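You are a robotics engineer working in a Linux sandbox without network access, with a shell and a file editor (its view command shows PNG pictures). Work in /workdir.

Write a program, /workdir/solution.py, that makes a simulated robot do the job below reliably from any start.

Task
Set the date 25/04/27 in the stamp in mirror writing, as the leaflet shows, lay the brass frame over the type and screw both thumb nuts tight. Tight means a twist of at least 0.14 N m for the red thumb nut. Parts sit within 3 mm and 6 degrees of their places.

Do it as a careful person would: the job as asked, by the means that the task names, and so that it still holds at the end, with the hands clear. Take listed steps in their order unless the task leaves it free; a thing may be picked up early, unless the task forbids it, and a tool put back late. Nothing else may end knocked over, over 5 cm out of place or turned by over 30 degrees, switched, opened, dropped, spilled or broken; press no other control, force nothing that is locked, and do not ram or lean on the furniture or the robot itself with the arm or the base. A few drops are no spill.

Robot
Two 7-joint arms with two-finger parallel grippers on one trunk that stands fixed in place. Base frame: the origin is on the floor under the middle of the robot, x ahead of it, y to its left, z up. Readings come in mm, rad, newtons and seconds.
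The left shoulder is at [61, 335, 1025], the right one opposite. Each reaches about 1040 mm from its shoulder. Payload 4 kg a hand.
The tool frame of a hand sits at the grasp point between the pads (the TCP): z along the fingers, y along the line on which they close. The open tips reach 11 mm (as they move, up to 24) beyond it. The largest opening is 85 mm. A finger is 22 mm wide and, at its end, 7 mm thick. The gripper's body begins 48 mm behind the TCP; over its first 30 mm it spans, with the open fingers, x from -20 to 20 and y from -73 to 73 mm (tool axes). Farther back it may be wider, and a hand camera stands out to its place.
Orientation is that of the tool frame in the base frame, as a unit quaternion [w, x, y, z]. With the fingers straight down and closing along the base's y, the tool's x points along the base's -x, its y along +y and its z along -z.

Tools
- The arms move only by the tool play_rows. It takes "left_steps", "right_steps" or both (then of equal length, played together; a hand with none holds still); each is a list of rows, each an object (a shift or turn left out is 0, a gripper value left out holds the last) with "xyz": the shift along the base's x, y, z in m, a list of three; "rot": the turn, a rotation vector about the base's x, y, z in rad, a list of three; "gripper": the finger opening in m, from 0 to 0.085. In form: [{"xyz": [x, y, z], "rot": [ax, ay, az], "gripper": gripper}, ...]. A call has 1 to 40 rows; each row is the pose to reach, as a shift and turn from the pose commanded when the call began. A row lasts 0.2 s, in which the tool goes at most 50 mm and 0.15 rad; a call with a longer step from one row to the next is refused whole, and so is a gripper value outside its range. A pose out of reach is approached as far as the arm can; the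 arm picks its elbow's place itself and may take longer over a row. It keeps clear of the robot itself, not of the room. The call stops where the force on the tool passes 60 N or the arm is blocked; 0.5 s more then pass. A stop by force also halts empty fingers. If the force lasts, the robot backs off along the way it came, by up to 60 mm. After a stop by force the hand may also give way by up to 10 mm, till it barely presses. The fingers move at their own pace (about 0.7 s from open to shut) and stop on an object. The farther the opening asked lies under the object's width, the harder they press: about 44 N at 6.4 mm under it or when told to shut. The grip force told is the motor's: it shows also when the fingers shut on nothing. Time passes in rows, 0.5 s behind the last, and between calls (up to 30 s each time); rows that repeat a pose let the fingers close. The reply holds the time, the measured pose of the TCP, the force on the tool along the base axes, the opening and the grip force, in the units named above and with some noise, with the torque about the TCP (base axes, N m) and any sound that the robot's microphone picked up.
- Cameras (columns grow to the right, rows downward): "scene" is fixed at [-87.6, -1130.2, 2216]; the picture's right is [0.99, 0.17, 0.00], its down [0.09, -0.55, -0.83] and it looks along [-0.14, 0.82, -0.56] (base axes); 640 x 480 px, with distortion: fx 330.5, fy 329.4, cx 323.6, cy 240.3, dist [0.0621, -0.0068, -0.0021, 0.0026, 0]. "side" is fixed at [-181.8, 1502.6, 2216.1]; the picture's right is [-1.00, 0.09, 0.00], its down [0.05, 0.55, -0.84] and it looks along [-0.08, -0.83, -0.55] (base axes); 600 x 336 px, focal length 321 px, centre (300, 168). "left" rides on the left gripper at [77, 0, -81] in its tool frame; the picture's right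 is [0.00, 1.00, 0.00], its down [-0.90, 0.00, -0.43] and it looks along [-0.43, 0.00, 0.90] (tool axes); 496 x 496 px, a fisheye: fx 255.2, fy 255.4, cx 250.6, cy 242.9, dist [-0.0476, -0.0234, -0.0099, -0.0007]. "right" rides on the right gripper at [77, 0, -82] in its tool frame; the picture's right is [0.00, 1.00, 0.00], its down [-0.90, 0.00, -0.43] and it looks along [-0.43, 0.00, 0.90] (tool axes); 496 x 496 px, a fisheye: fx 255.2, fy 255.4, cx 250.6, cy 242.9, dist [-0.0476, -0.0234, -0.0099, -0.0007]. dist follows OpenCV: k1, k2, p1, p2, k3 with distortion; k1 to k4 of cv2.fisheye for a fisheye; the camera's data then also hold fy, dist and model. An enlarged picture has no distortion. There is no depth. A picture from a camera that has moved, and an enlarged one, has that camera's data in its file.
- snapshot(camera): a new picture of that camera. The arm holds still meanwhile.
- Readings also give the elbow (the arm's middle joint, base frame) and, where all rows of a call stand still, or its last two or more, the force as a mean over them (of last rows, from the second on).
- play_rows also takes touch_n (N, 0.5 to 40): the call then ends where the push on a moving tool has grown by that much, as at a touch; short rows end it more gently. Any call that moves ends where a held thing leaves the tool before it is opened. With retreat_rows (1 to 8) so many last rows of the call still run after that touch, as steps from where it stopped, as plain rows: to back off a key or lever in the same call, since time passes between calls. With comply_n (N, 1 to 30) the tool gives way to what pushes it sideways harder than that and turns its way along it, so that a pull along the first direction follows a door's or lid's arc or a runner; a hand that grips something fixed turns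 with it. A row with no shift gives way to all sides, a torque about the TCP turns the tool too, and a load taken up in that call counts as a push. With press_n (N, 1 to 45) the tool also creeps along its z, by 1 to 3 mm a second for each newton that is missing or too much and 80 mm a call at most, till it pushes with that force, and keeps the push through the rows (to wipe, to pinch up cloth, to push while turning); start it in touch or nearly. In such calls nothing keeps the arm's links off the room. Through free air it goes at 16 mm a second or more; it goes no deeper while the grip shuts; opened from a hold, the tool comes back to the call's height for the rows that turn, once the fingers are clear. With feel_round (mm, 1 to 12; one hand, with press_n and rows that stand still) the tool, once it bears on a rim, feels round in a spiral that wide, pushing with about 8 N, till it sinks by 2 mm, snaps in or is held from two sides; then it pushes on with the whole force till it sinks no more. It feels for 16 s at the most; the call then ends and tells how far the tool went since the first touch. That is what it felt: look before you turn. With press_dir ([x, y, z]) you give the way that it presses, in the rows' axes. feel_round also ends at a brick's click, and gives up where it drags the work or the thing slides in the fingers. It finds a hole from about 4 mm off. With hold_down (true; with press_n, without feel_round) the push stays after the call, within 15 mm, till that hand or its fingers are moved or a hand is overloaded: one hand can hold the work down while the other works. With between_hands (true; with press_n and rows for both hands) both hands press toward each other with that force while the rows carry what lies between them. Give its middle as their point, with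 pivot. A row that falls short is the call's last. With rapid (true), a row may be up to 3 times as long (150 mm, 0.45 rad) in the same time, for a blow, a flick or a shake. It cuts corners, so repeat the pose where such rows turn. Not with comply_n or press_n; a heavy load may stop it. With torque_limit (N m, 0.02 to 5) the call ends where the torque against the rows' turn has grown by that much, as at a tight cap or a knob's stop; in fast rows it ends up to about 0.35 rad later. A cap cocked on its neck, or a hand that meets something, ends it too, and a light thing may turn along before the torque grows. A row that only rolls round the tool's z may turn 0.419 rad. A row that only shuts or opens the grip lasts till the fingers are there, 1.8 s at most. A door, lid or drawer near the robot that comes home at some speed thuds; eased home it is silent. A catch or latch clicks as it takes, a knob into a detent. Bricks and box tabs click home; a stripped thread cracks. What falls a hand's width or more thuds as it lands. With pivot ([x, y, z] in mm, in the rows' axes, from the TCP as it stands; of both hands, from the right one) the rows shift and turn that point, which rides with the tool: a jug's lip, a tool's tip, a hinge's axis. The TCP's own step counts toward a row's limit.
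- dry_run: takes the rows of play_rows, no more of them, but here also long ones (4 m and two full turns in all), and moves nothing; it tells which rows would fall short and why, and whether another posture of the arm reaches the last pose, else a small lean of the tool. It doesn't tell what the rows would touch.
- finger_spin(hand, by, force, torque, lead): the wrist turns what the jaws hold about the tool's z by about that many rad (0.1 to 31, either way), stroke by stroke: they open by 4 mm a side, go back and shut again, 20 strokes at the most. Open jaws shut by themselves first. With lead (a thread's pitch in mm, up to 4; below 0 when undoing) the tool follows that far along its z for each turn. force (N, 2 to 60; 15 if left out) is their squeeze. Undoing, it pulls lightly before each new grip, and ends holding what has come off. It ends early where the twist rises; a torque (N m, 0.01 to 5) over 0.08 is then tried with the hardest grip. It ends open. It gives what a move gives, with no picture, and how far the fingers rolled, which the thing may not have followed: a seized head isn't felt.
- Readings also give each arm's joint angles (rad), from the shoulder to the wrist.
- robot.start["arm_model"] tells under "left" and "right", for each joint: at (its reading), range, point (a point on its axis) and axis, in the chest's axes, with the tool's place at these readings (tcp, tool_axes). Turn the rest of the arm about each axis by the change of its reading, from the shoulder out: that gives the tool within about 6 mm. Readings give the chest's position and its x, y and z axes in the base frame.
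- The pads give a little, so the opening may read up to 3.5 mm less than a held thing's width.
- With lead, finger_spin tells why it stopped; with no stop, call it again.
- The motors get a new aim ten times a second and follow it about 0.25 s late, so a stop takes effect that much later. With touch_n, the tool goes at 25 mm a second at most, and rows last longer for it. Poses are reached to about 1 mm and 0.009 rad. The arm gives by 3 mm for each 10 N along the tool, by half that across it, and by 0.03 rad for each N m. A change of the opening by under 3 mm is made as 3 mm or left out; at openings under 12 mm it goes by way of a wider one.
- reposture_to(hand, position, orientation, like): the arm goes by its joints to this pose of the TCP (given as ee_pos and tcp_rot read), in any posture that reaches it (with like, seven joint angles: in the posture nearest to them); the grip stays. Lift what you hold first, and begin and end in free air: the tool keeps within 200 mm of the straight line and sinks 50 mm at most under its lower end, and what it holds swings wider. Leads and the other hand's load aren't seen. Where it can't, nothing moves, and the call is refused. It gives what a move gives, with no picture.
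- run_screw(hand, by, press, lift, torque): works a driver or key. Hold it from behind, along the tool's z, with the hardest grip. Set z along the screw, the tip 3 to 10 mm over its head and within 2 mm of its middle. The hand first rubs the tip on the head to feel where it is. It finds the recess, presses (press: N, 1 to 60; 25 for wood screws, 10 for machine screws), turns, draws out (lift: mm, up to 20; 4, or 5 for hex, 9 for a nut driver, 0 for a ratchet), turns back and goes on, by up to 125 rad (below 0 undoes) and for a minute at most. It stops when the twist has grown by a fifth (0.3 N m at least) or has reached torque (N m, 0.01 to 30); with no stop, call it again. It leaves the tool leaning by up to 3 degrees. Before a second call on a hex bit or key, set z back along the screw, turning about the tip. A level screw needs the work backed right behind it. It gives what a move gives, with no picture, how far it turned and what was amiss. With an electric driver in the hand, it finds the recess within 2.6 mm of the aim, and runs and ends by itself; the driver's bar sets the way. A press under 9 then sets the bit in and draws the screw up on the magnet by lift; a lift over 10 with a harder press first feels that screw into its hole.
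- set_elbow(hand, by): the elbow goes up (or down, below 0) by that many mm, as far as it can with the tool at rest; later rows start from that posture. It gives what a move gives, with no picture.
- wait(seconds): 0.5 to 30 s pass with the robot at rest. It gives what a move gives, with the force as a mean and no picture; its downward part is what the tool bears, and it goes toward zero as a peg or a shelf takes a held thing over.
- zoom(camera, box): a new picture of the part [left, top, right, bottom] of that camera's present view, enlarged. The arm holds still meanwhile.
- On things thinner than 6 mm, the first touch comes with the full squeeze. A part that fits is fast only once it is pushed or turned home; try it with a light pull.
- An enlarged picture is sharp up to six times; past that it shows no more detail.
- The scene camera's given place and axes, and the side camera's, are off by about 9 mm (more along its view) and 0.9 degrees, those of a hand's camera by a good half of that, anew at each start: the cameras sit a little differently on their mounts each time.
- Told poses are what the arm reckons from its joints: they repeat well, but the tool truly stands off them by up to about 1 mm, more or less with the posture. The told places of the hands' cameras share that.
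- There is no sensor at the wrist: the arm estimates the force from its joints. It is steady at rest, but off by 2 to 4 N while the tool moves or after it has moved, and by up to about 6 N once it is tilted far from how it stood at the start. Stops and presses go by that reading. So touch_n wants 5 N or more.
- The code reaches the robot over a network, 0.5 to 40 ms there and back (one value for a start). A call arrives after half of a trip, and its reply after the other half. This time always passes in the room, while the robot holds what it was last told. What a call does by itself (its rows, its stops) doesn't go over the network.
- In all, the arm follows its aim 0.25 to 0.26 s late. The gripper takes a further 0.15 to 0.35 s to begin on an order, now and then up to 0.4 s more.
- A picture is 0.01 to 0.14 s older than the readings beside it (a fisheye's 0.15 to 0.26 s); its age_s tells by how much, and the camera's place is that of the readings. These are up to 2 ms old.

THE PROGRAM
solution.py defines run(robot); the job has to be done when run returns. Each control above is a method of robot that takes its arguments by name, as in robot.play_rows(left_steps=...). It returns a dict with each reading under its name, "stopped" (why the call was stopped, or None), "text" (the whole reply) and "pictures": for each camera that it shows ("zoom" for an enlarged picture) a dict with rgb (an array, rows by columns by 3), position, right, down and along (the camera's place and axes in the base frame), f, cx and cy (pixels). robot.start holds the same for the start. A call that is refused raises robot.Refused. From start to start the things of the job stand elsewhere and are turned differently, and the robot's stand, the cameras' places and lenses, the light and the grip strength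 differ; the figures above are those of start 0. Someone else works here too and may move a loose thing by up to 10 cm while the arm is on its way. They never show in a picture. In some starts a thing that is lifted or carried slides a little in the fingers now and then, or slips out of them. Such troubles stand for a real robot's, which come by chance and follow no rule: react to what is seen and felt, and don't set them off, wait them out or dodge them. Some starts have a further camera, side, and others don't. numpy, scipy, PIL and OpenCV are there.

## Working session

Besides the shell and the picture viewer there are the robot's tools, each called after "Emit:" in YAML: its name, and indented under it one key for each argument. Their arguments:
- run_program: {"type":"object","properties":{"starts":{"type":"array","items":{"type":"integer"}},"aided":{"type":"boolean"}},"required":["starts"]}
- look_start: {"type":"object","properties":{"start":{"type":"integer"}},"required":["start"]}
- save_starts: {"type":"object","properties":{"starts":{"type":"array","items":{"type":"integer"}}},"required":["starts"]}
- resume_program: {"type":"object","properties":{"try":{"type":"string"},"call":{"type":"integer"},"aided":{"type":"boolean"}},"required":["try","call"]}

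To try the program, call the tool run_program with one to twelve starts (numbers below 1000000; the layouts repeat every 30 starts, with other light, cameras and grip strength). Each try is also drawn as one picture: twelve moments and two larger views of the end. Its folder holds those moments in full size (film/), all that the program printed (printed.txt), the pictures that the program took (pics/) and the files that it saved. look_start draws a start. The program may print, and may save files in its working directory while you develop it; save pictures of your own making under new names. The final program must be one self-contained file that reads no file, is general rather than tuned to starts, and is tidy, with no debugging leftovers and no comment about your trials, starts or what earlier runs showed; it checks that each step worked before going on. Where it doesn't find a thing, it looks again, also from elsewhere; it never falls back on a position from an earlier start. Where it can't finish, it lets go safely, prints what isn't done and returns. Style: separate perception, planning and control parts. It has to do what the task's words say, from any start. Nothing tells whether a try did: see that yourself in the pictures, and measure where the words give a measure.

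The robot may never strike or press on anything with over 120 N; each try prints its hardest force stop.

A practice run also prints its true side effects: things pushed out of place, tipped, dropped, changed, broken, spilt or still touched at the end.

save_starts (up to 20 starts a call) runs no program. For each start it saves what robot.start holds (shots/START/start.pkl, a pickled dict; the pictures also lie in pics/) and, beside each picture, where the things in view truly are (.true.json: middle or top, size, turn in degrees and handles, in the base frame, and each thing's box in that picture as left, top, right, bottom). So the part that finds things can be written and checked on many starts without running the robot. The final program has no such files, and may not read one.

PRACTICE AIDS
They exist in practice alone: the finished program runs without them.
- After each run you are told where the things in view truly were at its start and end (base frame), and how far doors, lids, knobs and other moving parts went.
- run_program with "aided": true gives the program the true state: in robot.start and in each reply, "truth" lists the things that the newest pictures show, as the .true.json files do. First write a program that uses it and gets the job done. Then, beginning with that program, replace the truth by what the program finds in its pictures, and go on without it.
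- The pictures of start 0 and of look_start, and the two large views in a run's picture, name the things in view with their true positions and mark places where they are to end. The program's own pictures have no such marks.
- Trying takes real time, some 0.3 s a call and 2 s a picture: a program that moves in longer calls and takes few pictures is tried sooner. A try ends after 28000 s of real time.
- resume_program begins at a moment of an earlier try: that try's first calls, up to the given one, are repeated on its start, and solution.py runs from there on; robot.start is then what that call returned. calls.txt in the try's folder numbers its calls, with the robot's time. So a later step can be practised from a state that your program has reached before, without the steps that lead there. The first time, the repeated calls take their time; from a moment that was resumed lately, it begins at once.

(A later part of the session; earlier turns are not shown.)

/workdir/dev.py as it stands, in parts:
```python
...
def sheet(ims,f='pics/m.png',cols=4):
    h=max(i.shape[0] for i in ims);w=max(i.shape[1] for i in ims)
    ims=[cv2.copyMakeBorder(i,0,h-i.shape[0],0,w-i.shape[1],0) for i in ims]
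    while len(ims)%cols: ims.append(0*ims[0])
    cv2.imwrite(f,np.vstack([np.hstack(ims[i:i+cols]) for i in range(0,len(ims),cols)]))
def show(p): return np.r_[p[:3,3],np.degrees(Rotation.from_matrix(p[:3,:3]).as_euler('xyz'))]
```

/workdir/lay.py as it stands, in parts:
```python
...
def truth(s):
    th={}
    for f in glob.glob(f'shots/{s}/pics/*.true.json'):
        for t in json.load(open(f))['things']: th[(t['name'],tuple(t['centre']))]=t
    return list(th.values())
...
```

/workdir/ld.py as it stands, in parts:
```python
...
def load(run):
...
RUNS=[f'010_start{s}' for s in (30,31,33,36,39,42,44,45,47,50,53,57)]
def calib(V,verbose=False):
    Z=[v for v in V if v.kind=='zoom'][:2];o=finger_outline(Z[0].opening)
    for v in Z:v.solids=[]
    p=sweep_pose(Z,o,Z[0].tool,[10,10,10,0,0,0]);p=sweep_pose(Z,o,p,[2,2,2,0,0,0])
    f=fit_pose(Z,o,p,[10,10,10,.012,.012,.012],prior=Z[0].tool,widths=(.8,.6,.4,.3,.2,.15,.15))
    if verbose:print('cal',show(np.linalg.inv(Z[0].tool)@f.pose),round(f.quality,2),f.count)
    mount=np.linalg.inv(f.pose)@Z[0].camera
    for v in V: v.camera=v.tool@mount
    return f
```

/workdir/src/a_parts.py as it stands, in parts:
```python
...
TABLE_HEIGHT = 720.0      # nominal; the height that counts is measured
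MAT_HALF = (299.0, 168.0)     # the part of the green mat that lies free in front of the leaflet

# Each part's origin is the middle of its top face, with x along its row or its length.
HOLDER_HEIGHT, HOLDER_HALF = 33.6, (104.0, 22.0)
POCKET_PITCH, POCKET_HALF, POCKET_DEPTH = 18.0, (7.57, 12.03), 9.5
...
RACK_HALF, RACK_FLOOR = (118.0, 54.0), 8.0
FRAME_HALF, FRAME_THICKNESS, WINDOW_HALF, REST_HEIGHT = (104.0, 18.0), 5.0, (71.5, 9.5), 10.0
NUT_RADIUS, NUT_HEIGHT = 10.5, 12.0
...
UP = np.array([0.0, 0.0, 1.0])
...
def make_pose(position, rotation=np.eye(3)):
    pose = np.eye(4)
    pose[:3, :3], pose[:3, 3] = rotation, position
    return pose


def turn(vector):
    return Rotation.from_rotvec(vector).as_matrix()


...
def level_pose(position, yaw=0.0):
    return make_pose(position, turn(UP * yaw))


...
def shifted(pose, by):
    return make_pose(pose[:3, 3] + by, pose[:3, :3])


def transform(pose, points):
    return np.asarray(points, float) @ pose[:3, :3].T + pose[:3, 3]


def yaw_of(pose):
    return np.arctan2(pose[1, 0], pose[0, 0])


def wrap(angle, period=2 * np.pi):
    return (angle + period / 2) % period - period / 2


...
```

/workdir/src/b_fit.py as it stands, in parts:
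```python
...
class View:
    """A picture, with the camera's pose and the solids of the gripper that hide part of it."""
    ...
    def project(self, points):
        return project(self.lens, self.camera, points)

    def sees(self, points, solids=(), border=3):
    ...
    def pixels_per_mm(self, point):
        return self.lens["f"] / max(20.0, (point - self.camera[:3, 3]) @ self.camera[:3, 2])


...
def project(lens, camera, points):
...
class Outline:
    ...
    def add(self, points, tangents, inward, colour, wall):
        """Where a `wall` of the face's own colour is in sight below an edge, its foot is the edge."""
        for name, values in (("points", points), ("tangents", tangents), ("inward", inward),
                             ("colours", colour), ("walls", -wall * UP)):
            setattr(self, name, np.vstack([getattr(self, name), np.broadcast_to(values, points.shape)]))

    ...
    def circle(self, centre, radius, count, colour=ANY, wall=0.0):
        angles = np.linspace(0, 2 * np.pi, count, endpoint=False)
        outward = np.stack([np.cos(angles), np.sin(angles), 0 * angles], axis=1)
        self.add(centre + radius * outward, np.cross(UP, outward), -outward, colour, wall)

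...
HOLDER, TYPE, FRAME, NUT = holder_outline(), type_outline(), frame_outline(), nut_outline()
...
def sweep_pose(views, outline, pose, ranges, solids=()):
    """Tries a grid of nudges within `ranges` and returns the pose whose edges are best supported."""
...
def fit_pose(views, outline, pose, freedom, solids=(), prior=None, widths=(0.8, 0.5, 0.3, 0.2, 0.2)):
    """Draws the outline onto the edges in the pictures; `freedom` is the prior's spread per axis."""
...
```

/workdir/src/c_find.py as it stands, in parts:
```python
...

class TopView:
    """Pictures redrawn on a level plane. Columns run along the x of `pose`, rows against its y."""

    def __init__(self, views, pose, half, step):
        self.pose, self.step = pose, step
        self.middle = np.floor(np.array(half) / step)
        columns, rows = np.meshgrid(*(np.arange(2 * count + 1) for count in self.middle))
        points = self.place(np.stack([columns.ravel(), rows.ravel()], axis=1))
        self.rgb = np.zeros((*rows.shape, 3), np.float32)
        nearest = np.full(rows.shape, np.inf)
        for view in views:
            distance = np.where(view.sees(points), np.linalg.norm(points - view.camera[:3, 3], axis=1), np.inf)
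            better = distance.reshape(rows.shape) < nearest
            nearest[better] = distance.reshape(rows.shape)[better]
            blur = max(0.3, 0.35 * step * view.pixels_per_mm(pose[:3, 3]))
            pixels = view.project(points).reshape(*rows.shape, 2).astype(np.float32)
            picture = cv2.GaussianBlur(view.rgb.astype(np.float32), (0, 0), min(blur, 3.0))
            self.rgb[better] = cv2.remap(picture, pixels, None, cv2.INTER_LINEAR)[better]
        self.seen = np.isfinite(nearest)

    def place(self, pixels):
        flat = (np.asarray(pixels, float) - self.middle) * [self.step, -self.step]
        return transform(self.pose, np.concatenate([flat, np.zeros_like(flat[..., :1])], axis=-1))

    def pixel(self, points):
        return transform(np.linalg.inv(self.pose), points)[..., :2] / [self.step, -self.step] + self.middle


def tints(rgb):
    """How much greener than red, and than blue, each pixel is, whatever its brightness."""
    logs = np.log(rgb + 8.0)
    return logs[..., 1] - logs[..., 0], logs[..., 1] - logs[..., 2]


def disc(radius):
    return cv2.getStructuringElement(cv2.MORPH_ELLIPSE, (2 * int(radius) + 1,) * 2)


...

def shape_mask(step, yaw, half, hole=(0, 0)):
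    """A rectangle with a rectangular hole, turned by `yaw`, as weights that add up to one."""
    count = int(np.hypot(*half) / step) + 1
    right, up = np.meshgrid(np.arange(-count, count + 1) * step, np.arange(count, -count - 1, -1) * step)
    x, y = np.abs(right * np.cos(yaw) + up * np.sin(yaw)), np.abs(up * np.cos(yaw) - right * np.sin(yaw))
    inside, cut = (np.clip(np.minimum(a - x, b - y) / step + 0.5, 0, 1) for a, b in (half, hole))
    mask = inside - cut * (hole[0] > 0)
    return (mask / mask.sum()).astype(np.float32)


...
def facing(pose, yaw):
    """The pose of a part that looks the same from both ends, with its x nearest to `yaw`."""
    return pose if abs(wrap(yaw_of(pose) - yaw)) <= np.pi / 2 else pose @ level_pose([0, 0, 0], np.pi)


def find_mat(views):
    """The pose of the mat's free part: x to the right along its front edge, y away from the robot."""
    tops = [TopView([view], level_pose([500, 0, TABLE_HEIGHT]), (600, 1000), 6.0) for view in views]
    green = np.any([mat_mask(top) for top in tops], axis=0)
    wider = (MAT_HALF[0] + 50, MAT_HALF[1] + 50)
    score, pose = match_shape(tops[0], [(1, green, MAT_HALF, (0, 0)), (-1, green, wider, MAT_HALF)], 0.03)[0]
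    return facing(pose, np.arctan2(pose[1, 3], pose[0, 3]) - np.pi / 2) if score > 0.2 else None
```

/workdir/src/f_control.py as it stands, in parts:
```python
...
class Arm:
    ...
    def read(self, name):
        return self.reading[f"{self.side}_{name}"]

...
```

View /workdir/pics/m.png

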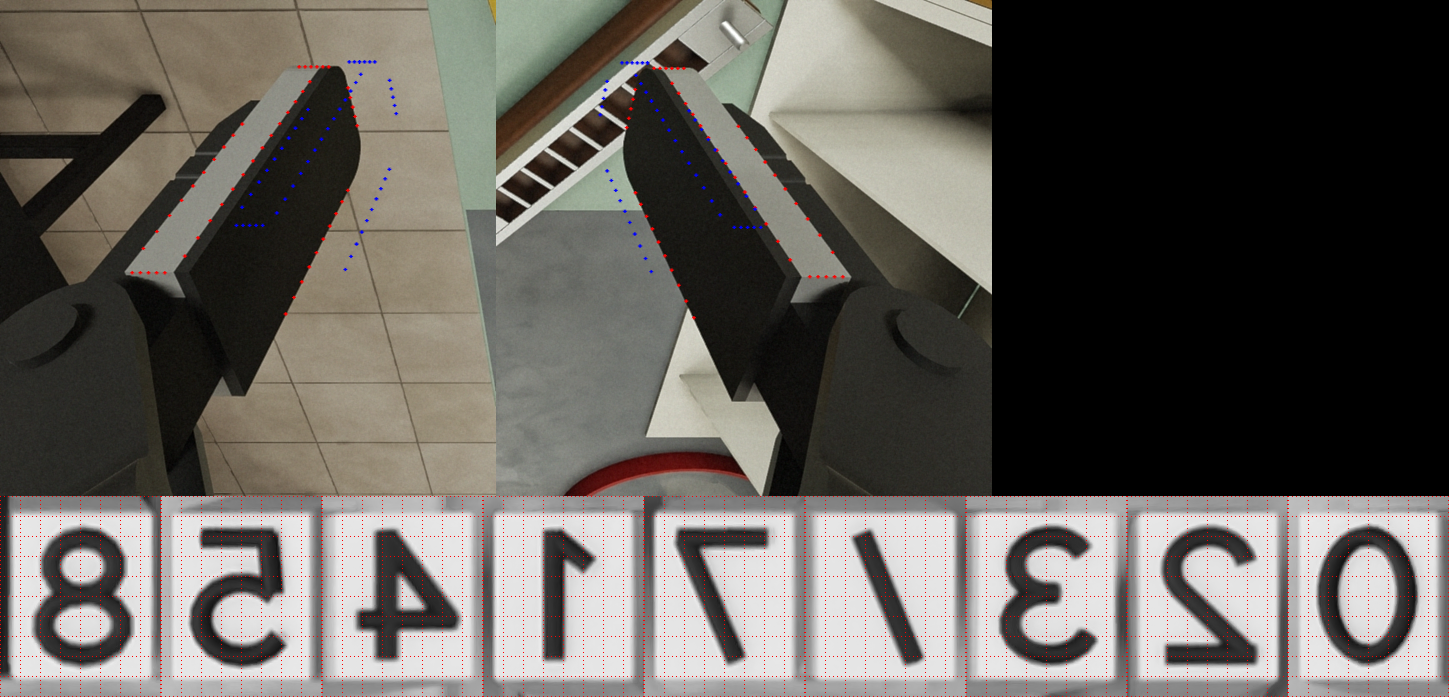

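```bash
cd /workdir && python3 - <<'E'
s=open('src/c_find.py').read()
a=s.index("class TopView:");b=s.index("    def place(self, pixels):")
s=s[:a]+'''class TopView:
    """Pictures redrawn on a level plane. Columns run along the x of `pose`, rows against its y."""

    def __init__(self, views, pose, half, step):
        self.pose, self.step = pose, step
        self.middle = np.floor(np.array(half) / step)
        columns, rows = np.meshgrid(*(np.arange(2 * count + 1) for count in self.middle))
        points = self.place(np.stack([columns.ravel(), rows.ravel()], axis=1))
        total, weights = np.zeros((*rows.shape, 3)), np.zeros((*rows.shape, 1))
        for view in views:
            nearness = 200.0 / np.linalg.norm(points - view.camera[:3, 3], axis=1)
            weight = (view.sees(points) * nearness ** 8).reshape(weights.shape)
            blur = np.clip(0.35 * step * view.pixels_per_mm(pose[:3, 3]), 0.3, 3.0)
            pixels = view.project(points).reshape(*rows.shape, 2).astype(np.float32)
            picture = cv2.GaussianBlur(view.rgb.astype(np.float32), (0, 0), blur)
            total += weight * cv2.remap(picture, pixels, None, cv2.INTER_LINEAR)
            weights += weight
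        self.seen = weights[..., 0] > 0
        self.rgb = (total / np.maximum(weights, 1e-12)).astype(np.float32)

'''+s[b:]
s=s.rstrip('\n')+'''


def ramp(values, low, high):
    return np.clip((values - low) / (high - low), 0, 1)


class Survey:
    """Finds the parts roughly, by their shapes and by their colours relative to the mat's."""

    def __init__(self, views, mat):
        self.mat, self.views = mat, []
        for view in views:
            top = TopView([view], mat, MAT_HALF, 6.0)
            gain = 160.0 / np.median(top.rgb[top.seen], axis=0) if top.seen.any() else 1.0
            self.views.append(View({**view.lens, "rgb": view.rgb * gain}, view.camera, view.tool, view.opening))

    def colours(self, height, step):
        """A top view at this height over the table, with how red, yellow and dark each pixel is."""
        top = TopView(self.views, self.mat @ make_pose([BESIDE_MAT / 2, 0, height]),
                      (MAT_HALF[0] + BESIDE_MAT / 2 + 10, MAT_HALF[1] + 10), step)
        over_red, over_blue = tints(top.rgb)
        return top, -over_red * top.seen, over_blue * top.seen, -np.log((top.rgb[..., 1] + 8) / 168) * top.seen

    def best(self, top, terms, least, count=3):
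        found = match_shape(top, terms, 0.035, count)
        return [facing(pose, yaw_of(self.mat)) for score, pose in found if score > least]

    def racks(self):
        top, red, yellow, _ = self.colours(RACK_FLOOR, 3.0)
        wood = ramp(np.minimum(red, yellow), 0.06, 0.14)
        return self.best(top, [(1, wood, RACK_HALF, SOLID), (-1, wood, np.add(RACK_HALF, 10), RACK_HALF)], 0.35, 1)

    def holders(self):
        top, red, yellow, dark = self.colours(HOLDER_HEIGHT, 2.5)
        steel = ramp(yellow, 0.08, -0.03) * ramp(red, -0.02, 0.04) * ramp(dark, 0.8, 0.4)
        row, ends = (72, POCKET_HALF[1]), ((102, 17), (74, 30))
        return self.best(top, [(1, ramp(dark, 0.3, 1.0), row, SOLID), (1, steel, *ends),
                               (-1, ramp(dark, 0.3, 1.0), *ends), (-0.5, steel, (118, 17), (106, 30))], 0.4)

    def frames(self, height):
        top, red, yellow, _ = self.colours(height, 2.5)
        brass = ramp(yellow - 0.7 * red, 0.12, 0.35)
        return self.best(top, [(1, brass, FRAME_HALF, WINDOW_HALF),
                               (-1, brass, np.add(FRAME_HALF, 10), np.add(FRAME_HALF, 3))], 0.25)

    def nuts(self, height=NUT_HEIGHT):
        top, red, yellow, dark = self.colours(height, 1.5)
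        paint = ramp(red - np.maximum(yellow, 0), 0.2, 0.5) * ramp(dark, 1.7, 1.3)
        found = match_shape(top, [(1, paint, (9, 9), (3, 3)), (-1, paint, (20, 20), (14, 14))], np.pi, 4, 15.0)
        return [pose for score, pose in found if score > 0.25]


def oval(y, a, b):
    return [(a * np.sin(angle), y + b * np.cos(angle)) for angle in np.linspace(0, 2 * np.pi, 17)]


# The characters' strokes, as they print.
STROKES = {
    "0": oval(0, 4.1, 6.0),
    "1": [(-2.7, 3.2), (1, 6), (1, -6)],
    "2": [(-3.8, 3.5), (-2.4, 5.3), (0, 6), (2.6, 5), (3.7, 2.6), (2.6, 0.4), (-4.1, -5.8), (3.8, -5.8)],
    "3": [(-3.4, 4.7), (-0.5, 6), (2.5, 4.9), (3.1, 2.8), (1.2, 0.5), (-0.6, 0.3), (1.7, -0.1), (3.8, -2.6),
          (2.5, -5.2), (-0.5, -6.1), (-4, -4.2)],
    "4": [(1.7, -6), (1.7, 6), (-4.8, -2.4), (4, -2.4)],
    "5": [(3.5, 5.8), (-2.8, 5.8), (-3.2, 0.3), (0, 1.1), (3, 0.1), (4.2, -2.5), (3, -5), (0, -6.1), (-3.2, -4.7)],
    "7": [(-3.8, 5.8), (4.1, 5.8), (-1, -6)],
    "8": oval(3.1, 3.4, 2.8)[:9] + oval(-2.9, 4.0, 3.1) + oval(3.1, 3.4, 2.8)[8:],
    "/": [(2.5, 6), (-2.5, -6)],
}
FACE_STEP = 0.5


def face_picture(strokes):
    """A type's face as it looks from above: the character mirrored, black on white."""
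    picture = np.ones((31 * 5, 25 * 5), np.float32)
    points = np.array(strokes) * -5 / FACE_STEP + [62, 77]
    cv2.polylines(picture, [np.rint(points).astype(np.int32)], False, 0.0, int(9.5 / FACE_STEP))
    return cv2.GaussianBlur(cv2.resize(picture, (25, 31), interpolation=cv2.INTER_AREA), (0, 0), 0.7)


FACES = {character: face_picture(strokes) for character, strokes in STROKES.items()}


def read_face(top, pixel, yaws):
    """The best (score, character, pose) for a type's face near this pixel of a top view."""
    grey, best = top.rgb.mean(axis=2), (-1.0, None, None)
    for yaw in yaws:
        c, s = np.cos(yaw), np.sin(yaw)
        warp = np.array([[c, s, pixel[0] - 18 * c - 21 * s], [-s, c, pixel[1] + 18 * s - 21 * c]])
        patch = cv2.warpAffine(grey, warp, (37, 43), flags=cv2.INTER_LINEAR | cv2.WARP_INVERSE_MAP)
        for character, face in FACES.items():
            _, score, _, (x, y) = cv2.minMaxLoc(cv2.matchTemplate(patch, face, cv2.TM_CCOEFF_NORMED))
            score += 0.03 * c       # characters that look the same upside down count as upright
            if score > best[0]:
                best = (score, character, level_pose(top.place(warp @ [x + 12, y + 15, 1]), yaw_of(top.pose) + yaw))
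    return best


def read_types(views, pose, half):
    """The (character, pose) of all types whose faces lie in a rectangle around `pose`, at its height."""
    top = TopView(views, pose, half, FACE_STEP)
    blue = cv2.GaussianBlur(top.rgb[..., 2], (0, 0), 0.8)
    ink = top.seen & (blue < 0.55 * cv2.morphologyEx(blue, cv2.MORPH_CLOSE, disc(2.5 / FACE_STEP)))
    found = []
    for left, upper, width, height, area in cv2.connectedComponentsWithStats(ink.astype(np.uint8))[2][1:]:
        if 9 < max(width, height) * FACE_STEP < 19 and area * FACE_STEP ** 2 > 12:
            middle = (left + (width - 1) / 2, upper + (height - 1) / 2)
            score, character, place = read_face(top, middle, np.radians(np.arange(0, 360, 6)))
            if score > 0.78:
                found.append((character, place))
    return found


'''
s=s.replace("[(1, green, MAT_HALF, (0, 0)),","[(1, green, MAT_HALF, SOLID),").replace("hole=(0, 0)):","hole):")
s=s.replace("class TopView:","SOLID = (0, 0)            # a shape without a hole\n\n\nclass TopView:",1)
open('src/c_find.py','w').write(s)
s=open('src/a_parts.py').read()
s=s.replace("in front of the leaflet\n","in front of the leaflet\nBESIDE_MAT = 170.0        # the table goes on to the right of the mat\n")
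open('src/a_parts.py','w').write(s)
s=open('ld.py').read().replace("[10,10,10,0,0,0]);p=sweep_pose(Z,o,p,[2,2,2","[17,17,17,0,0,0]);p=sweep_pose(Z,o,p,[3,3,3");open('ld.py','w').write(s)
E
cat > t8.py <<'E'
from ld import *
import time
M=pickle.load(open('mats.pkl','rb'))
ms=match_shape
def match_shape(*a):
    f=ms(*a);print(np.round([x[0] for x in f],2),end=' ');return f
import dev;dev.match_shape=match_shape
rf=read_face
SC=[]
def read_face(*a):
    b=rf(*a);SC.append(round(b[0],2));return b
dev.read_face=read_face
for r in RUNS:
    L,V,T=load(r);calib(V);print(r);t0=time.time()
    S=Survey([v for v in V if v.kind=='snapshot'],M[r])
    def tp(name): return [level_pose([*t['centre'][:2],0],np.radians(t['yaw'])) for t in T if t['name']==name]
    for n,f in(('type rack',S.racks),('date stamp holder',S.holders),('brass clamp frame',lambda:S.frames(15)),('red thumb nut',S.nuts)):
        F=f();print([min((show(np.linalg.inv(p)@q)[[0,1,5]].round(0).tolist() for p in tp(n)),key=lambda e:np.hypot(*e[:2])) for q in F[:2 if 'nut' in n else 1]],end=' | ')
        if 'rack' in n:R=F[0]
    SC.clear();Y=read_types(V[-3:-2],shifted(R,31*UP),RACK_HALF)
    print('\n   ',''.join(c for c,p in sorted(Y,key=lambda y:(lambda q:(q[1]<0,q[0]))(transform(np.linalg.inv(R),y[1][:3,3])))),sorted(SC)[-13:-9],[round(np.degrees(wrap(yaw_of(p)-yaw_of(R)))) for c,p in Y],round(time.time()-t0,1))
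E
python3 t8.py
```

```text
010_start30
[0.78] [[-2.0, -2.0, 1.0]] | [1.13 1.08 1.07] [[-348.0, -85.0, -151.0]] | [0.94 0.52 0.51] [[-2.0, -1.0, 1.0]] | [0.71 0.71 0.21 0.18] [[-1.0, 1.0, -72.0], [5.0, -1.0, 110.0]] | 
    01223578/// [np.float64(0.62), np.float64(0.8), np.float64(0.97)] [0, 0, 0, 0, 0, -24, 0, 0, 0, 0, 0] 6.2
010_start31
[0.77] [[0.0, 0.0, 1.0]] | [1.09 1.07 1.06] [[439.0, 201.0, 24.0]] | [0.93 0.53 0.52] [[-1.0, -1.0, 1.0]] | [0.85 0.78 0.21 0.19] [[3.0, -1.0, 114.0], [-1.0, -3.0, 65.0]] | 
    012234578// [np.float64(0.57), np.float64(0.63), np.float64(0.97), np.float64(0.97)] [0, 0, 0, 0, 0, 0, 0, 0, 0, 0, 0] 6.8
010_start33
[0.81] [[-0.0, 0.0, -1.0]] | [1.1  1.09 1.04] [[-396.0, 167.0, -132.0]] | [0.58 0.45 0.36] [[-4.0, 1.0, 1.0]] | [0.69 0.68 0.18 0.17] [[1.0, 3.0, 132.0], [-1.0, 1.0, -132.0]] | 
    012234578// [np.float64(0.59), np.float64(0.97), np.float64(0.98)] [0, 0, 0, 0, 0, 0, 0, 0, 0, 0, 0] 6.1
010_start36
[0.78] [[1.0, -0.0, -0.0]] | [1.1  1.08 1.07] [[-590.0, 34.0, 132.0]] | [0.87 0.44 0.44] [[-2.0, -2.0, 0.0]] | [0.76 0.65 0.2  0.2 ] [[1.0, -1.0, 112.0], [1.0, -1.0, 138.0]] | 
    012234578// [np.float64(0.61), np.float64(0.61), np.float64(0.98), np.float64(0.98)] [0, 0, 0, 0, 0, 0, 0, 0, 0, 0, 0] 6.5
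010_start39
[0.77] [[-1.0, -3.0, 1.0]] | [1.18 1.13 1.08] [[-486.0, -76.0, 159.0]] | [0.93 0.51 0.5 ] [[-5.0, -1.0, 1.0]] | [0.77 0.73 0.19 0.19] [[-2.0, -0.0, -51.0], [-1.0, 3.0, -101.0]] | 
    012234578// [np.float64(0.56), np.float64(0.59), np.float64(0.96), np.float64(0.98)] [0, 0, 0, 0, 0, 0, 0, 0, 0, 0, 0] 6.9
010_start42
[0.78] [[0.0, 1.0, -1.0]] | [1.32 1.29 1.18] [[-149.0, -123.0, -118.0]] | [0.93 0.52 0.51] [[0.0, 1.0, -0.0]] | [0.79 0.73 0.23 0.2 ] [[0.0, 2.0, 135.0], [-0.0, 1.0, -150.0]] | 
    012234578// [np.float64(0.96), np.float64(0.97)] [0, 0, 0, 0, 0, 6, 0, 0, 0, 0, 0] 5.3
010_start44
[0.83] [[-1.0, -0.0, -0.0]] | [1.23 1.13 1.12] [[380.0, -106.0, 51.0]] | [0.66 0.51 0.39] [[-6.0, 1.0, -0.0]] | [0.7  0.69 0.18 0.16] [[1.0, -2.0, 77.0], [2.0, -0.0, 155.0]] | 
    012234578// [np.float64(0.6), np.float64(0.63), np.float64(0.94), np.float64(0.98)] [0, 0, 0, 0, 0, 0, 0, 0, 0, 0, 0] 5.2
010_start45
[0.8] [[-1.0, -1.0, -0.0]] | [1.18 1.16 1.1 ] [[51.0, 131.0, 48.0]] | [0.95 0.53 0.53] [[-1.0, -1.0, -1.0]] | [0.79 0.71 0.16 0.15] [[2.0, -0.0, 109.0], [-1.0, 1.0, -72.0]] | 
    012234578// [np.float64(0.65), np.float64(0.68), np.float64(0.98), np.float64(0.99)] [0, 0, 0, 0, 0, 0, 0, 0, 0, 0, 0] 5.6
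010_start47
[0.78] [[-2.0, -2.0, -0.0]] | [1.33 1.1  1.08] [[144.0, 3.0, 29.0]] | [0.92 0.5  0.49] [[-1.0, -1.0, 1.0]] | [0.73 0.64 0.2  0.18] [[0.0, 2.0, 171.0], [1.0, 0.0, 162.0]] | 
    012234578// [np.float64(0.63), np.float64(0.65), np.float64(0.97), np.float64(0.97)] [0, 0, 0, 0, 0, 0, 0, 0, 0, 0, 0] 6.7
010_start50
[0.79] [[-2.0, 0.0, 0.0]] | [1.33 1.15 1.14] [[41.0, -249.0, 9.0]] | [0.92 0.5  0.5 ] [[0.0, 1.0, 0.0]] | [0.81 0.72 0.22 0.21] [[-0.0, 2.0, -126.0], [2.0, 0.0, -160.0]] | 
    012234578// [np.float64(0.97), np.float64(0.97)] [0, 0, 0, 0, 0, 0, 0, 0, 0, 0, 0] 5.7
010_start53
[0.77] [[1.0, -0.0, 0.0]] | [1.09 1.07 1.06] [[400.0, 214.0, 52.0]] | [0.87 0.53 0.48] [[-0.0, 1.0, -0.0]] | [0.77 0.62 0.19 0.18] [[3.0, 0.0, 73.0], [1.0, -0.0, -123.0]] | 
    012234578// [np.float64(0.65), np.float64(0.71), np.float64(0.96), np.float64(0.97)] [0, 0, 0, 0, 0, 0, 0, 0, 0, 0, 0] 6.9
010_start57
[0.83] [[-2.0, -3.0, 0.0]] | [1.05 1.01 1.  ] [[83.0, 51.0, 66.0]] | [0.95 0.53 0.53] [[-1.0, -2.0, -0.0]] | [0.75 0.72 0.2  0.18] [[-1.0, -4.0, 6.0], [1.0, -2.0, 38.0]] | 
    012234578// [np.float64(0.53), np.float64(0.63), np.float64(0.98), np.float64(0.98)] [0, 0, 0, 0, 0, 0, 0, 0, 0, 0, 0] 6.4
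```

```bash
cd /workdir && sed -i 's/    mask = inside - cut \* (hole\[0\] > 0)/    mask = inside * (1 - cut * (hole[0] > 0))/; s/if score > 0.78:/if score > 0.86:/' src/c_find.py && python3 t8.py | cut -d'|' -f2 | grep -v '^ ' | paste - - ; python3 - <<'E'
from ld import *
L,V,T=load('010_start30');calib(V)
R=[level_pose([*t['centre'][:2],759],np.radians(t['yaw'])) for t in T if t['name']=='type rack'][0]
top=TopView(V[-3:-2],R,RACK_HALF,.5)
blue = cv2.GaussianBlur(top.rgb[..., 2], (0, 0), 0.8)
ink = top.seen & (blue < 0.55 * cv2.morphologyEx(blue, cv2.MORPH_CLOSE, disc(2.5 / FACE_STEP)))
cv2.imwrite('pics/m.png',cv2.resize(np.vstack([blue,ink*255]),None,fx=2,fy=2))
E
```

```text
010_start30	010_start31
010_start33	010_start36
010_start39	010_start42
010_start44	010_start45
010_start47	010_start50
010_start53	010_start57[ WARN:0@0.581] global loadsave.cpp:1063 imwrite_ Unsupported depth image for selected encoder is fallbacked to CV_8U.
```

View /workdir/pics/m.png

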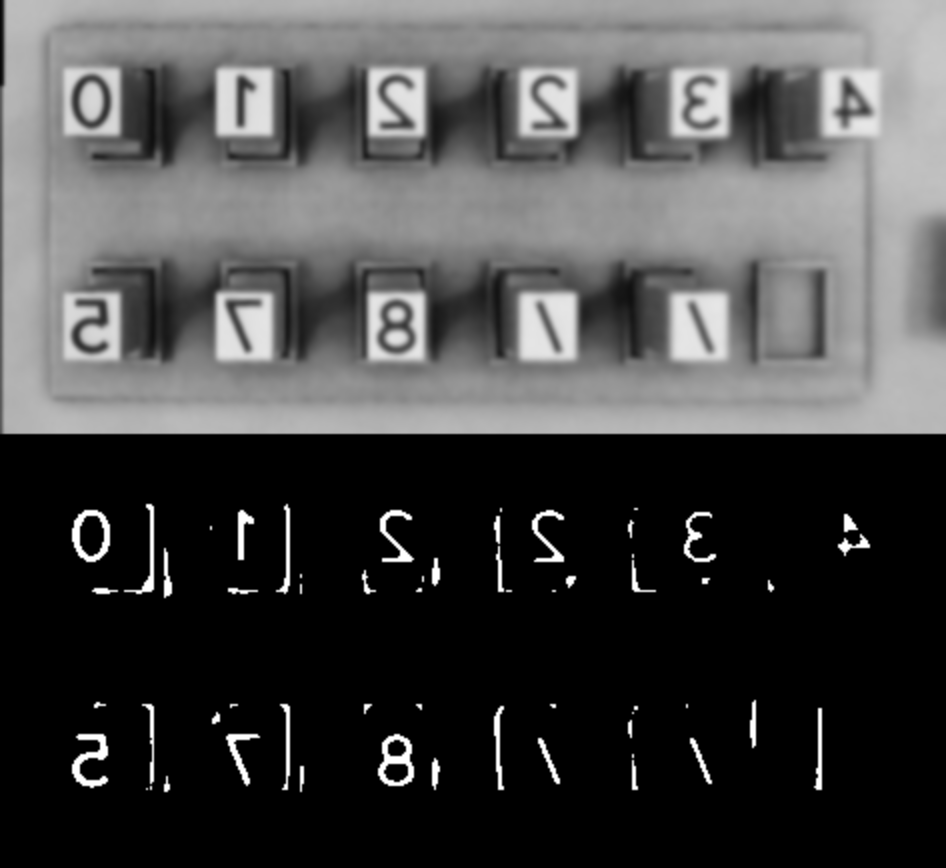

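```bash
cd /workdir && python3 - <<'E'
s=open('src/c_find.py').read()
a=s.index("    ink = top.seen & (blue <");
s=s[:a]+'''    shade = blue / (cv2.morphologyEx(blue, cv2.MORPH_CLOSE, disc(2.5 / FACE_STEP)) + 1)
    found, tried = [], []
    for level in (0.7, 0.55, 0.8, 0.4):
        ink = (top.seen & (shade < level)).astype(np.uint8)
        for left, upper, width, height, area in cv2.connectedComponentsWithStats(ink)[2][1:]:
            middle = np.array([left + (width - 1) / 2, upper + (height - 1) / 2])
            if (not 9 < max(width, height) * FACE_STEP < 19 or area * FACE_STEP ** 2 < 14
                    or any(np.linalg.norm(middle - other) < radius for other, radius in tried)):
                continue
            score, character, place = read_face(top, middle, np.radians(np.arange(0, 360, 6)))
            tried.append((middle, (10.0 if score > 0.86 else 1.5) / FACE_STEP))
            if score > 0.86:
                found.append((character, place))
    return found


'''
open('src/c_find.py','w').write(s)
E
python3 t8.py | sed 's/np.float64//g' | awk 'NR%3==2{split($0,a,"|");print a[2]} NR%3!=2{print}' | paste - - -
```

```text
010_start30	 [1.56 0.9  0.89] [[-1.0, 1.0, 179.0]] 	    012234578// [(0.63), (0.64), (0.98), (0.98)] [0, 0, 0, 0, 0, 0, 0, 0, 0, 0, 0] 6.1
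010_start31	 [1.69 0.88 0.88] [[0.0, -2.0, 0.0]] 	    012234578// [(0.64), (0.78), (0.97), (0.98)] [0, 0, 0, 0, 0, 0, 0, 0, 0, 0, 0] 6.6
010_start33	 [1.63 0.9  0.88] [[-0.0, 1.0, -179.0]] 	    012234578// [(0.55), (0.55), (0.99), (0.99)] [0, 0, 0, 0, 0, 0, 0, 0, 0, 0, 0] 6.9
010_start36	 [1.68 0.86 0.84] [[1.0, -0.0, -180.0]] 	    012234578// [(0.61), (0.64), (0.98), (0.98)] [0, 0, 0, 0, 0, 0, 0, 0, 0, 0, 0] 7.4
010_start39	 [1.66 0.94 0.92] [[-0.0, 2.0, 179.0]] 	    012234578// [(0.6), (0.63), (0.97), (0.99)] [0, 0, 0, 0, 0, 0, 0, 0, 0, 0, 0] 7.2
010_start42	 [1.67 0.97 0.94] [[1.0, 1.0, -180.0]] 	    012234578// [(0.54), (0.58), (0.95), (0.97)] [0, 0, 0, 0, 0, 6, 0, 0, 0, 0, 0] 5.4
010_start44	 [1.73 0.91 0.9 ] [[1.0, 1.0, 1.0]] 	    012234578// [(0.66), (0.75), (0.94), (0.96)] [0, 0, 0, 0, 0, 0, 0, 0, 0, 0, 0] 6.8
010_start45	 [1.5  0.97 0.96] [[-0.0, -2.0, 1.0]] 	    012234578// [(0.68), (0.81), (0.97), (0.98)] [0, 0, 0, 0, 0, 0, 0, 0, 0, 0, 0] 9.4
010_start47	 [1.47 0.93 0.92] [[-3.0, 1.0, 1.0]] 	    012234578// [(0.65), (0.8), (0.97), (0.97)] [0, 0, 0, 0, 0, 0, 0, 0, 0, 0, 0] 8.6
010_start50	 [1.71 0.88 0.85] [[-3.0, -0.0, -0.0]] 	    012234578// [(0.6), (0.6), (0.97), (0.99)] [0, 0, 0, 0, 0, 0, 0, 0, 0, 0, 0] 7.4
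010_start53	 [1.64 0.91 0.9 ] [[1.0, 0.0, 0.0]] 	    012234578// [(0.69), (0.71), (0.97), (0.97)] [0, 0, 0, 0, 0, 0, 0, 0, 0, 0, 0] 8.3
010_start57	 [1.45 0.87 0.79] [[0.0, -1.0, 1.0]] 	    012234578// [(0.63), (0.64), (0.98), (0.98)] [0, 0, 0, 0, 0, 0, 0, 0, 0, 0, 0] 7.7
```

```bash
cd /workdir && python3 - <<'E'
from lay import truth
import json,glob
for s in range(30):
    T=truth(s);g=lambda n:[t.get('yaw') for t in T if t['name']==n]
    print(s,'holder',g('date stamp holder'),'frame',g('brass clamp frame'),'rest',g('frame rest'),'rack',g('type rack'),'leaflet',g('date stamp leaflet'),'two',g('two type'),'zero',g('zero type'))
j=json.load(open('shots/0/pics/000_left.true.json'));print({k:v for k,v in j.items() if k!='things'})
E
ls start0/pics runs/009_start11
```

```text
0 holder [92.0] frame [-99.0] rest [-99.0] rack [] leaflet [] two [-93.0, -93.0] zero [-93.0]
1 holder [-110.0] frame [-103.0] rest [] rack [-89.0] leaflet [] two [-89.0, -89.0] zero [-89.0]
2 holder [-73.0] frame [-89.0] rest [-89.0] rack [] leaflet [] two [-91.0, -91.0] zero [-91.0]
3 holder [132.0] frame [-52.0] rest [] rack [-35.0] leaflet [] two [-35.0, -35.0] zero [-35.0]
4 holder [-37.0] frame [-55.0] rest [] rack [] leaflet [-45.0] two [-45.0, -45.0] zero [-45.0]
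5 holder [76.0] frame [-90.0] rest [-90.0] rack [-94.0] leaflet [] two [-94.0, -94.0] zero [-94.0]
6 holder [41.0] frame [-167.0] rest [-167.0] rack [] leaflet [-135.0] two [-135.0, -135.0] zero [-135.0]
7 holder [85.0] frame [-89.0] rest [-89.0] rack [-92.0] leaflet [] two [-92.0, -92.0] zero [-92.0]
8 holder [-84.0] frame [-91.0] rest [] rack [-86.0] leaflet [] two [-86.0, -86.0] zero [-86.0]
9 holder [26.0] frame [-120.0] rest [-120.0] rack [] leaflet [] two [-138.0, -138.0] zero [-138.0]
10 holder [-125.0] frame [-122.0] rest [-122.0] rack [] leaflet [] two [-138.0, -138.0] zero [-138.0]
11 holder [-46.0] frame [-42.0] rest [-42.0] rack [-44.0] leaflet [] two [-44.0, -44.0] zero [-44.0]
12 holder [27.0] frame [-135.0] rest [-135.0] rack [] leaflet [-135.0] two [-132.0, -132.0] zero [-132.0]
13 holder [-168.0] frame [-137.0] rest [-137.0] rack [] leaflet [-134.0] two [-124.0, -124.0] zero [-124.0]
14 holder [-93.0] frame [-98.0] rest [] rack [-92.0] leaflet [] two [-92.0, -92.0] zero [-92.0]
15 holder [-129.0] frame [-80.0] rest [-80.0] rack [-98.0] leaflet [] two [-98.0, -98.0] zero [-98.0]
16 holder [-148.0] frame [-110.0] rest [-110.0] rack [] leaflet [] two [-143.0, -143.0] zero [-143.0]
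17 holder [-15.0] frame [-45.0] rest [] rack [] leaflet [-45.0] two [-51.0, -51.0] zero [-51.0]
18 holder [-62.0] frame [-40.0] rest [-40.0] rack [-52.0] leaflet [] two [-52.0, -52.0] zero [-52.0]
19 holder [58.0] frame [-131.0] rest [-131.0] rack [] leaflet [] two [-132.0, -132.0] zero [-132.0]
20 holder [-143.0] frame [-128.0] rest [] rack [-130.0] leaflet [] two [-130.0, -130.0] zero [-130.0]
21 holder [-107.0] frame [-86.0] rest [] rack [-89.0] leaflet [] two [-89.0, -89.0] zero [-89.0]
22 holder [-151.0] frame [-143.0] rest [-143.0] rack [] leaflet [] two [-135.0, -135.0] zero [-135.0]
23 holder [-153.0] frame [-129.0] rest [-129.0] rack [] leaflet [] two [-139.0, -139.0] zero [-139.0]
24 holder [-141.0] frame [-123.0] rest [-123.0] rack [] leaflet [] two [-136.0, -136.0] zero [-136.0]
25 holder [-62.0] frame [-108.0] rest [] rack [-86.0] leaflet [] two [-86.0, -86.0] zero [-86.0]
26 holder [95.0] frame [-85.0] rest [] rack [-91.0] leaflet [] two [-91.0, -91.0] zero [-91.0]
27 holder [-123.0] frame [-96.0] rest [] rack [-85.0] leaflet [] two [-85.0, -85.0] zero [-85.0]
28 holder [-153.0] frame [-118.0] rest [-118.0] rack [] leaflet [-136.0] two [-146.0, -146.0] zero [-146.0]
29 holder [-136.0] frame [-125.0] rest [-125.0] rack [] leaflet [-133.0] two [-128.0, -128.0] zero [-128.0]
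{'time_s': 0.0}
runs/009_start11:
calls.txt
film
film.png
log.pkl
pics
printed.txt
solution.py

start0/pics:
000_left.json
000_left.png
000_right.json
000_right.png
000_scene.json
000_scene.png
000_side.json
000_side.png
```

View /workdir/start0/pics/000_left.png

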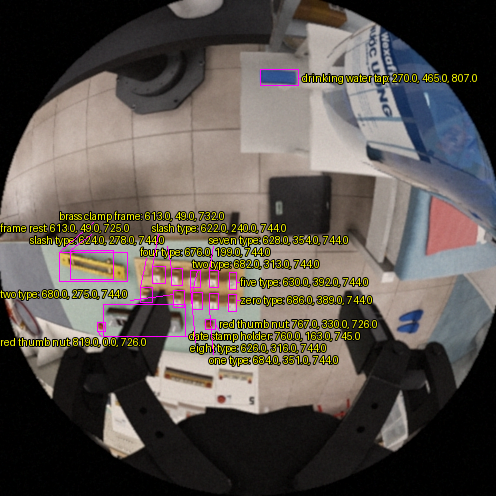

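```bash
cd /workdir && cat > t9.py <<'E'
from ld import *
ims=[]
for r in RUNS[:10]:
    L,V,T=load(r);calib(V)
    H=[level_pose([*t['centre'][:2],753.6],np.radians(t['yaw'])) for t in T if t['name']=='date stamp holder'][0]
    H=fit_pose(V[-4:-3],HOLDER,sweep_pose(V[-4:-3],HOLDER,H,[4,4,0,0,0,.03]),[3,3,3,0,0,.05]).pose
    im=TopView(V[-4:-3],H,(112,30),.3).rgb[...,::-1].astype('u1').copy();cv2.putText(im,r[9:],(0,20),0,.6,(0,0,255),2);ims.append(im)
sheet(ims,cols=2)
E
python3 t9.py; ls runs/003_start0/pics runs/004_start11/pics
```

```text
runs/003_start0/pics:
000_left.json
000_left.png
000_right.json
000_right.png
000_scene.json
000_scene.png
000_side.json
000_side.png
002_left.json
002_left.png
003_zoom.json
003_zoom.png
005_left.json
005_left.png
006_zoom.json
006_zoom.png
007_zoom.json
007_zoom.png
011_left.json
011_left.png
012_zoom.json
012_zoom.png
014_left.json
014_left.png
015_zoom.json
015_zoom.png
018_left.json
018_left.png
019_zoom.json
019_zoom.png

runs/004_start11/pics:
000_left.json
000_left.png
000_right.json
000_right.png
000_scene.json
000_scene.png
000_side.json
000_side.png
003_zoom.json
003_zoom.png
004_zoom.json
004_zoom.png
005_zoom.json
005_zoom.png
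006_zoom.json
006_zoom.png
008_zoom.json
008_zoom.png
009_zoom.json
009_zoom.png
010_zoom.json
010_zoom.png
011_zoom.json
011_zoom.png
014_zoom.json
014_zoom.png
015_zoom.json
015_zoom.png
016_zoom.json
016_zoom.png
017_zoom.json
017_zoom.png
019_zoom.json
019_zoom.png
020_zoom.json
020_zoom.png
021_zoom.json
021_zoom.png
022_zoom.json
022_zoom.png
025_zoom.json
025_zoom.png
026_zoom.json
026_zoom.png
027_zoom.json
027_zoom.png
028_zoom.json
028_zoom.png
032_zoom.json
032_zoom.png
033_zoom.json
033_zoom.png
034_zoom.json
034_zoom.png
036_zoom.json
036_zoom.png
037_zoom.json
037_zoom.png
038_zoom.json
038_zoom.png
041_zoom.json
041_zoom.png
042_zoom.json
042_zoom.png
043_zoom.json
043_zoom.png
044_zoom.json
044_zoom.png
046_zoom.json
046_zoom.png
047_zoom.json
047_zoom.png
048_zoom.json
048_zoom.png
049_zoom.json
049_zoom.png
054_left.json
054_left.png
055_zoom.json
055_zoom.png
056_zoom.json
056_zoom.png
057_zoom.json
057_zoom.png
058_zoom.json
058_zoom.png
059_zoom.json
059_zoom.png
060_zoom.json
060_zoom.png
061_zoom.json
061_zoom.png
```

View /workdir/pics/m.png

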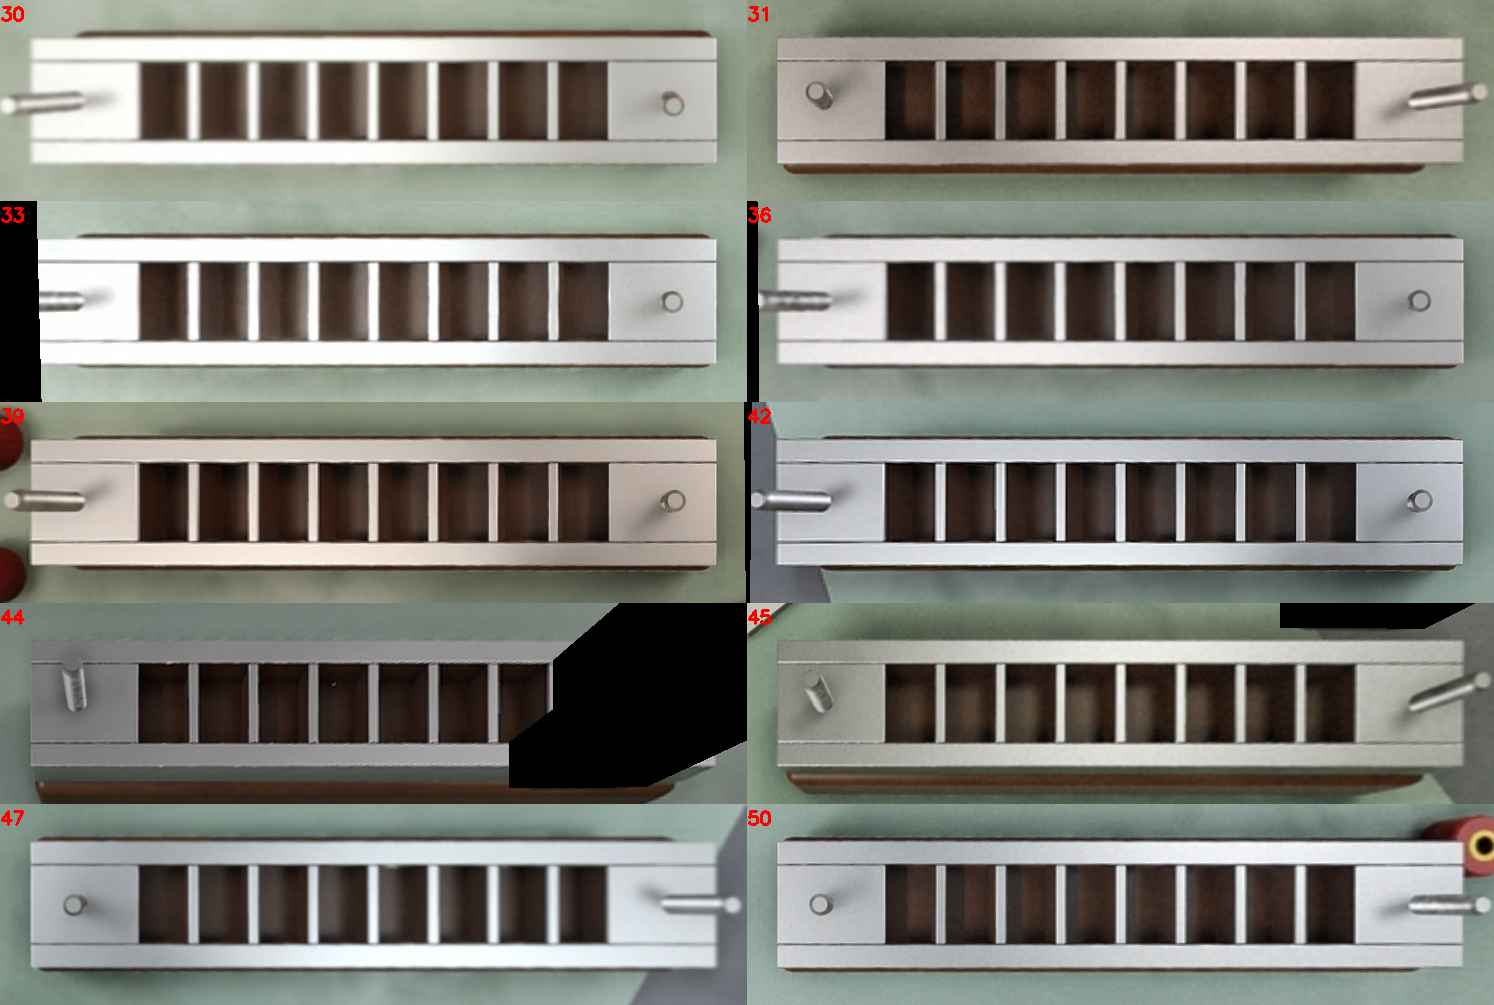

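```bash
cd /workdir && cat > t9.py <<'E'
from ld import *
ims=[cv2.imread(f'runs/003_start0/pics/{n}_zoom.png') for n in('003','006','007')]
row=[]
for r in ('010_start36','010_start39','010_start42','010_start31','010_start50','010_start53'):
    L,V,T=load(r);calib(V)
    H=[level_pose([*t['centre'][:2],753.6],np.radians(t['yaw'])) for t in T if t['name']=='date stamp holder'][0]
    H=facing(H,yaw_of(pickle.load(open('mats.pkl','rb'))[r]))
    P=H@make_pose([0,-21,-17],turn([np.pi/2,0,0]))
    im=TopView([v for v in V if v.kind=='snapshot'],P,(120,19),.49).rgb[...,::-1].clip(0,255).astype('u1').copy();cv2.putText(im,r[9:],(0,20),0,.6,(0,0,255),2);row.append(cv2.copyMakeBorder(im,0,5,0,496-im.shape[1],0))
cv2.imwrite('pics/m.png',np.vstack([np.hstack(ims),np.hstack(row[:3]),np.hstack(row[3:])]))
E
python3 t9.py
```

```text
(no output)
```

View /workdir/pics/m.png

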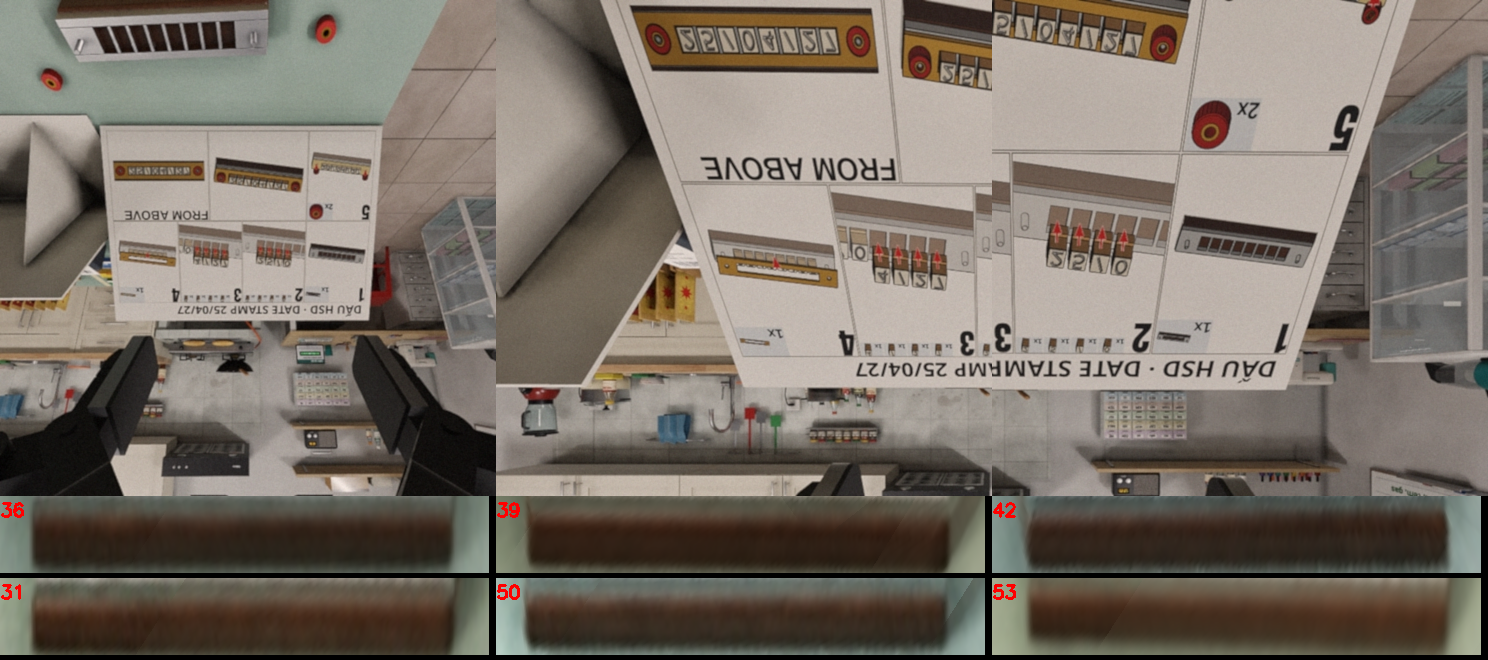

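```bash
cd /workdir && cat > t9.py <<'E'
from ld import *
M=pickle.load(open('mats.pkl','rb'));ims=[]
for r in RUNS:
    L,V,T=load(r);mat=M[r];out=[]
    for t in T:
        if 'leaflet' in t['name']:
            P=level_pose([*t['centre'][:2],720],np.radians(t['yaw']));out.append((t['name'][:6],show(np.linalg.inv(mat)@P)[[0,1,5]].round()))
            if r in('010_start47','010_start50') and 'mailer' in t['name']:
                calib(V)
                for v in [v for v in V if v.kind=='snapshot'][1:]:
                    im=v.rgb[...,::-1].copy()
                    for y,z,c in((96,0,(255,0,0)),(-96,0,(0,255,0)),(96,265,(0,0,255)),(-96,265,(0,255,255))):
                        for p in v.project(transform(P,[[x,y,z] for x in range(-210,211,20)])):cv2.circle(im,tuple(p.astype(int).tolist()),2,c,-1)
                    ims.append(im)
    print(r,out)
im=L[0][2]['pictures']['scene']['rgb'][...,::-1];ims.append(cv2.resize(im[100:300,250:450],(496,496),interpolation=2))
ims.append(cv2.resize(cv2.imread('shots/17/pics/000_scene.png')[60:260,280:480],(496,496),interpolation=2))
sheet(ims,cols=3)
E
python3 t9.py
```

```text
010_start30 [('mailer', array([ 342.,  254., -179.]))]
010_start31 [('mailer', array([ 332.,  270., -178.])), ('date s', array([-95., 265.,   2.]))]
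010_start33 [('date s', array([-85., 256.,   1.])), ('mailer', array([ 341.,  250., -179.]))]
010_start36 [('mailer', array([ 347.,  246., -180.])), ('date s', array([-78., 256.,   0.]))]
010_start39 [('mailer', array([ 334.,  251., -180.])), ('date s', array([-91., 260.,   0.]))]
010_start42 [('mailer', array([ 335.,  250., -180.])), ('date s', array([-90., 260.,   0.]))]
010_start44 [('mailer', array([ 338.,  256., -179.]))]
010_start45 [('mailer', array([ 336.,  252., -179.]))]
010_start47 [('date s', array([-100.,  266.,    1.])), ('mailer', array([ 337.,  263., -179.]))]
010_start50 [('mailer', array([346., 253., 179.])), ('date s', array([-79., 276.,  -1.]))]
010_start53 [('mailer', array([ 343.,  250., -180.])), ('date s', array([-82., 260.,   0.]))]
010_start57 [('mailer', array([ 338.,  252., -179.])), ('date s', array([-87., 260.,   1.]))]
```

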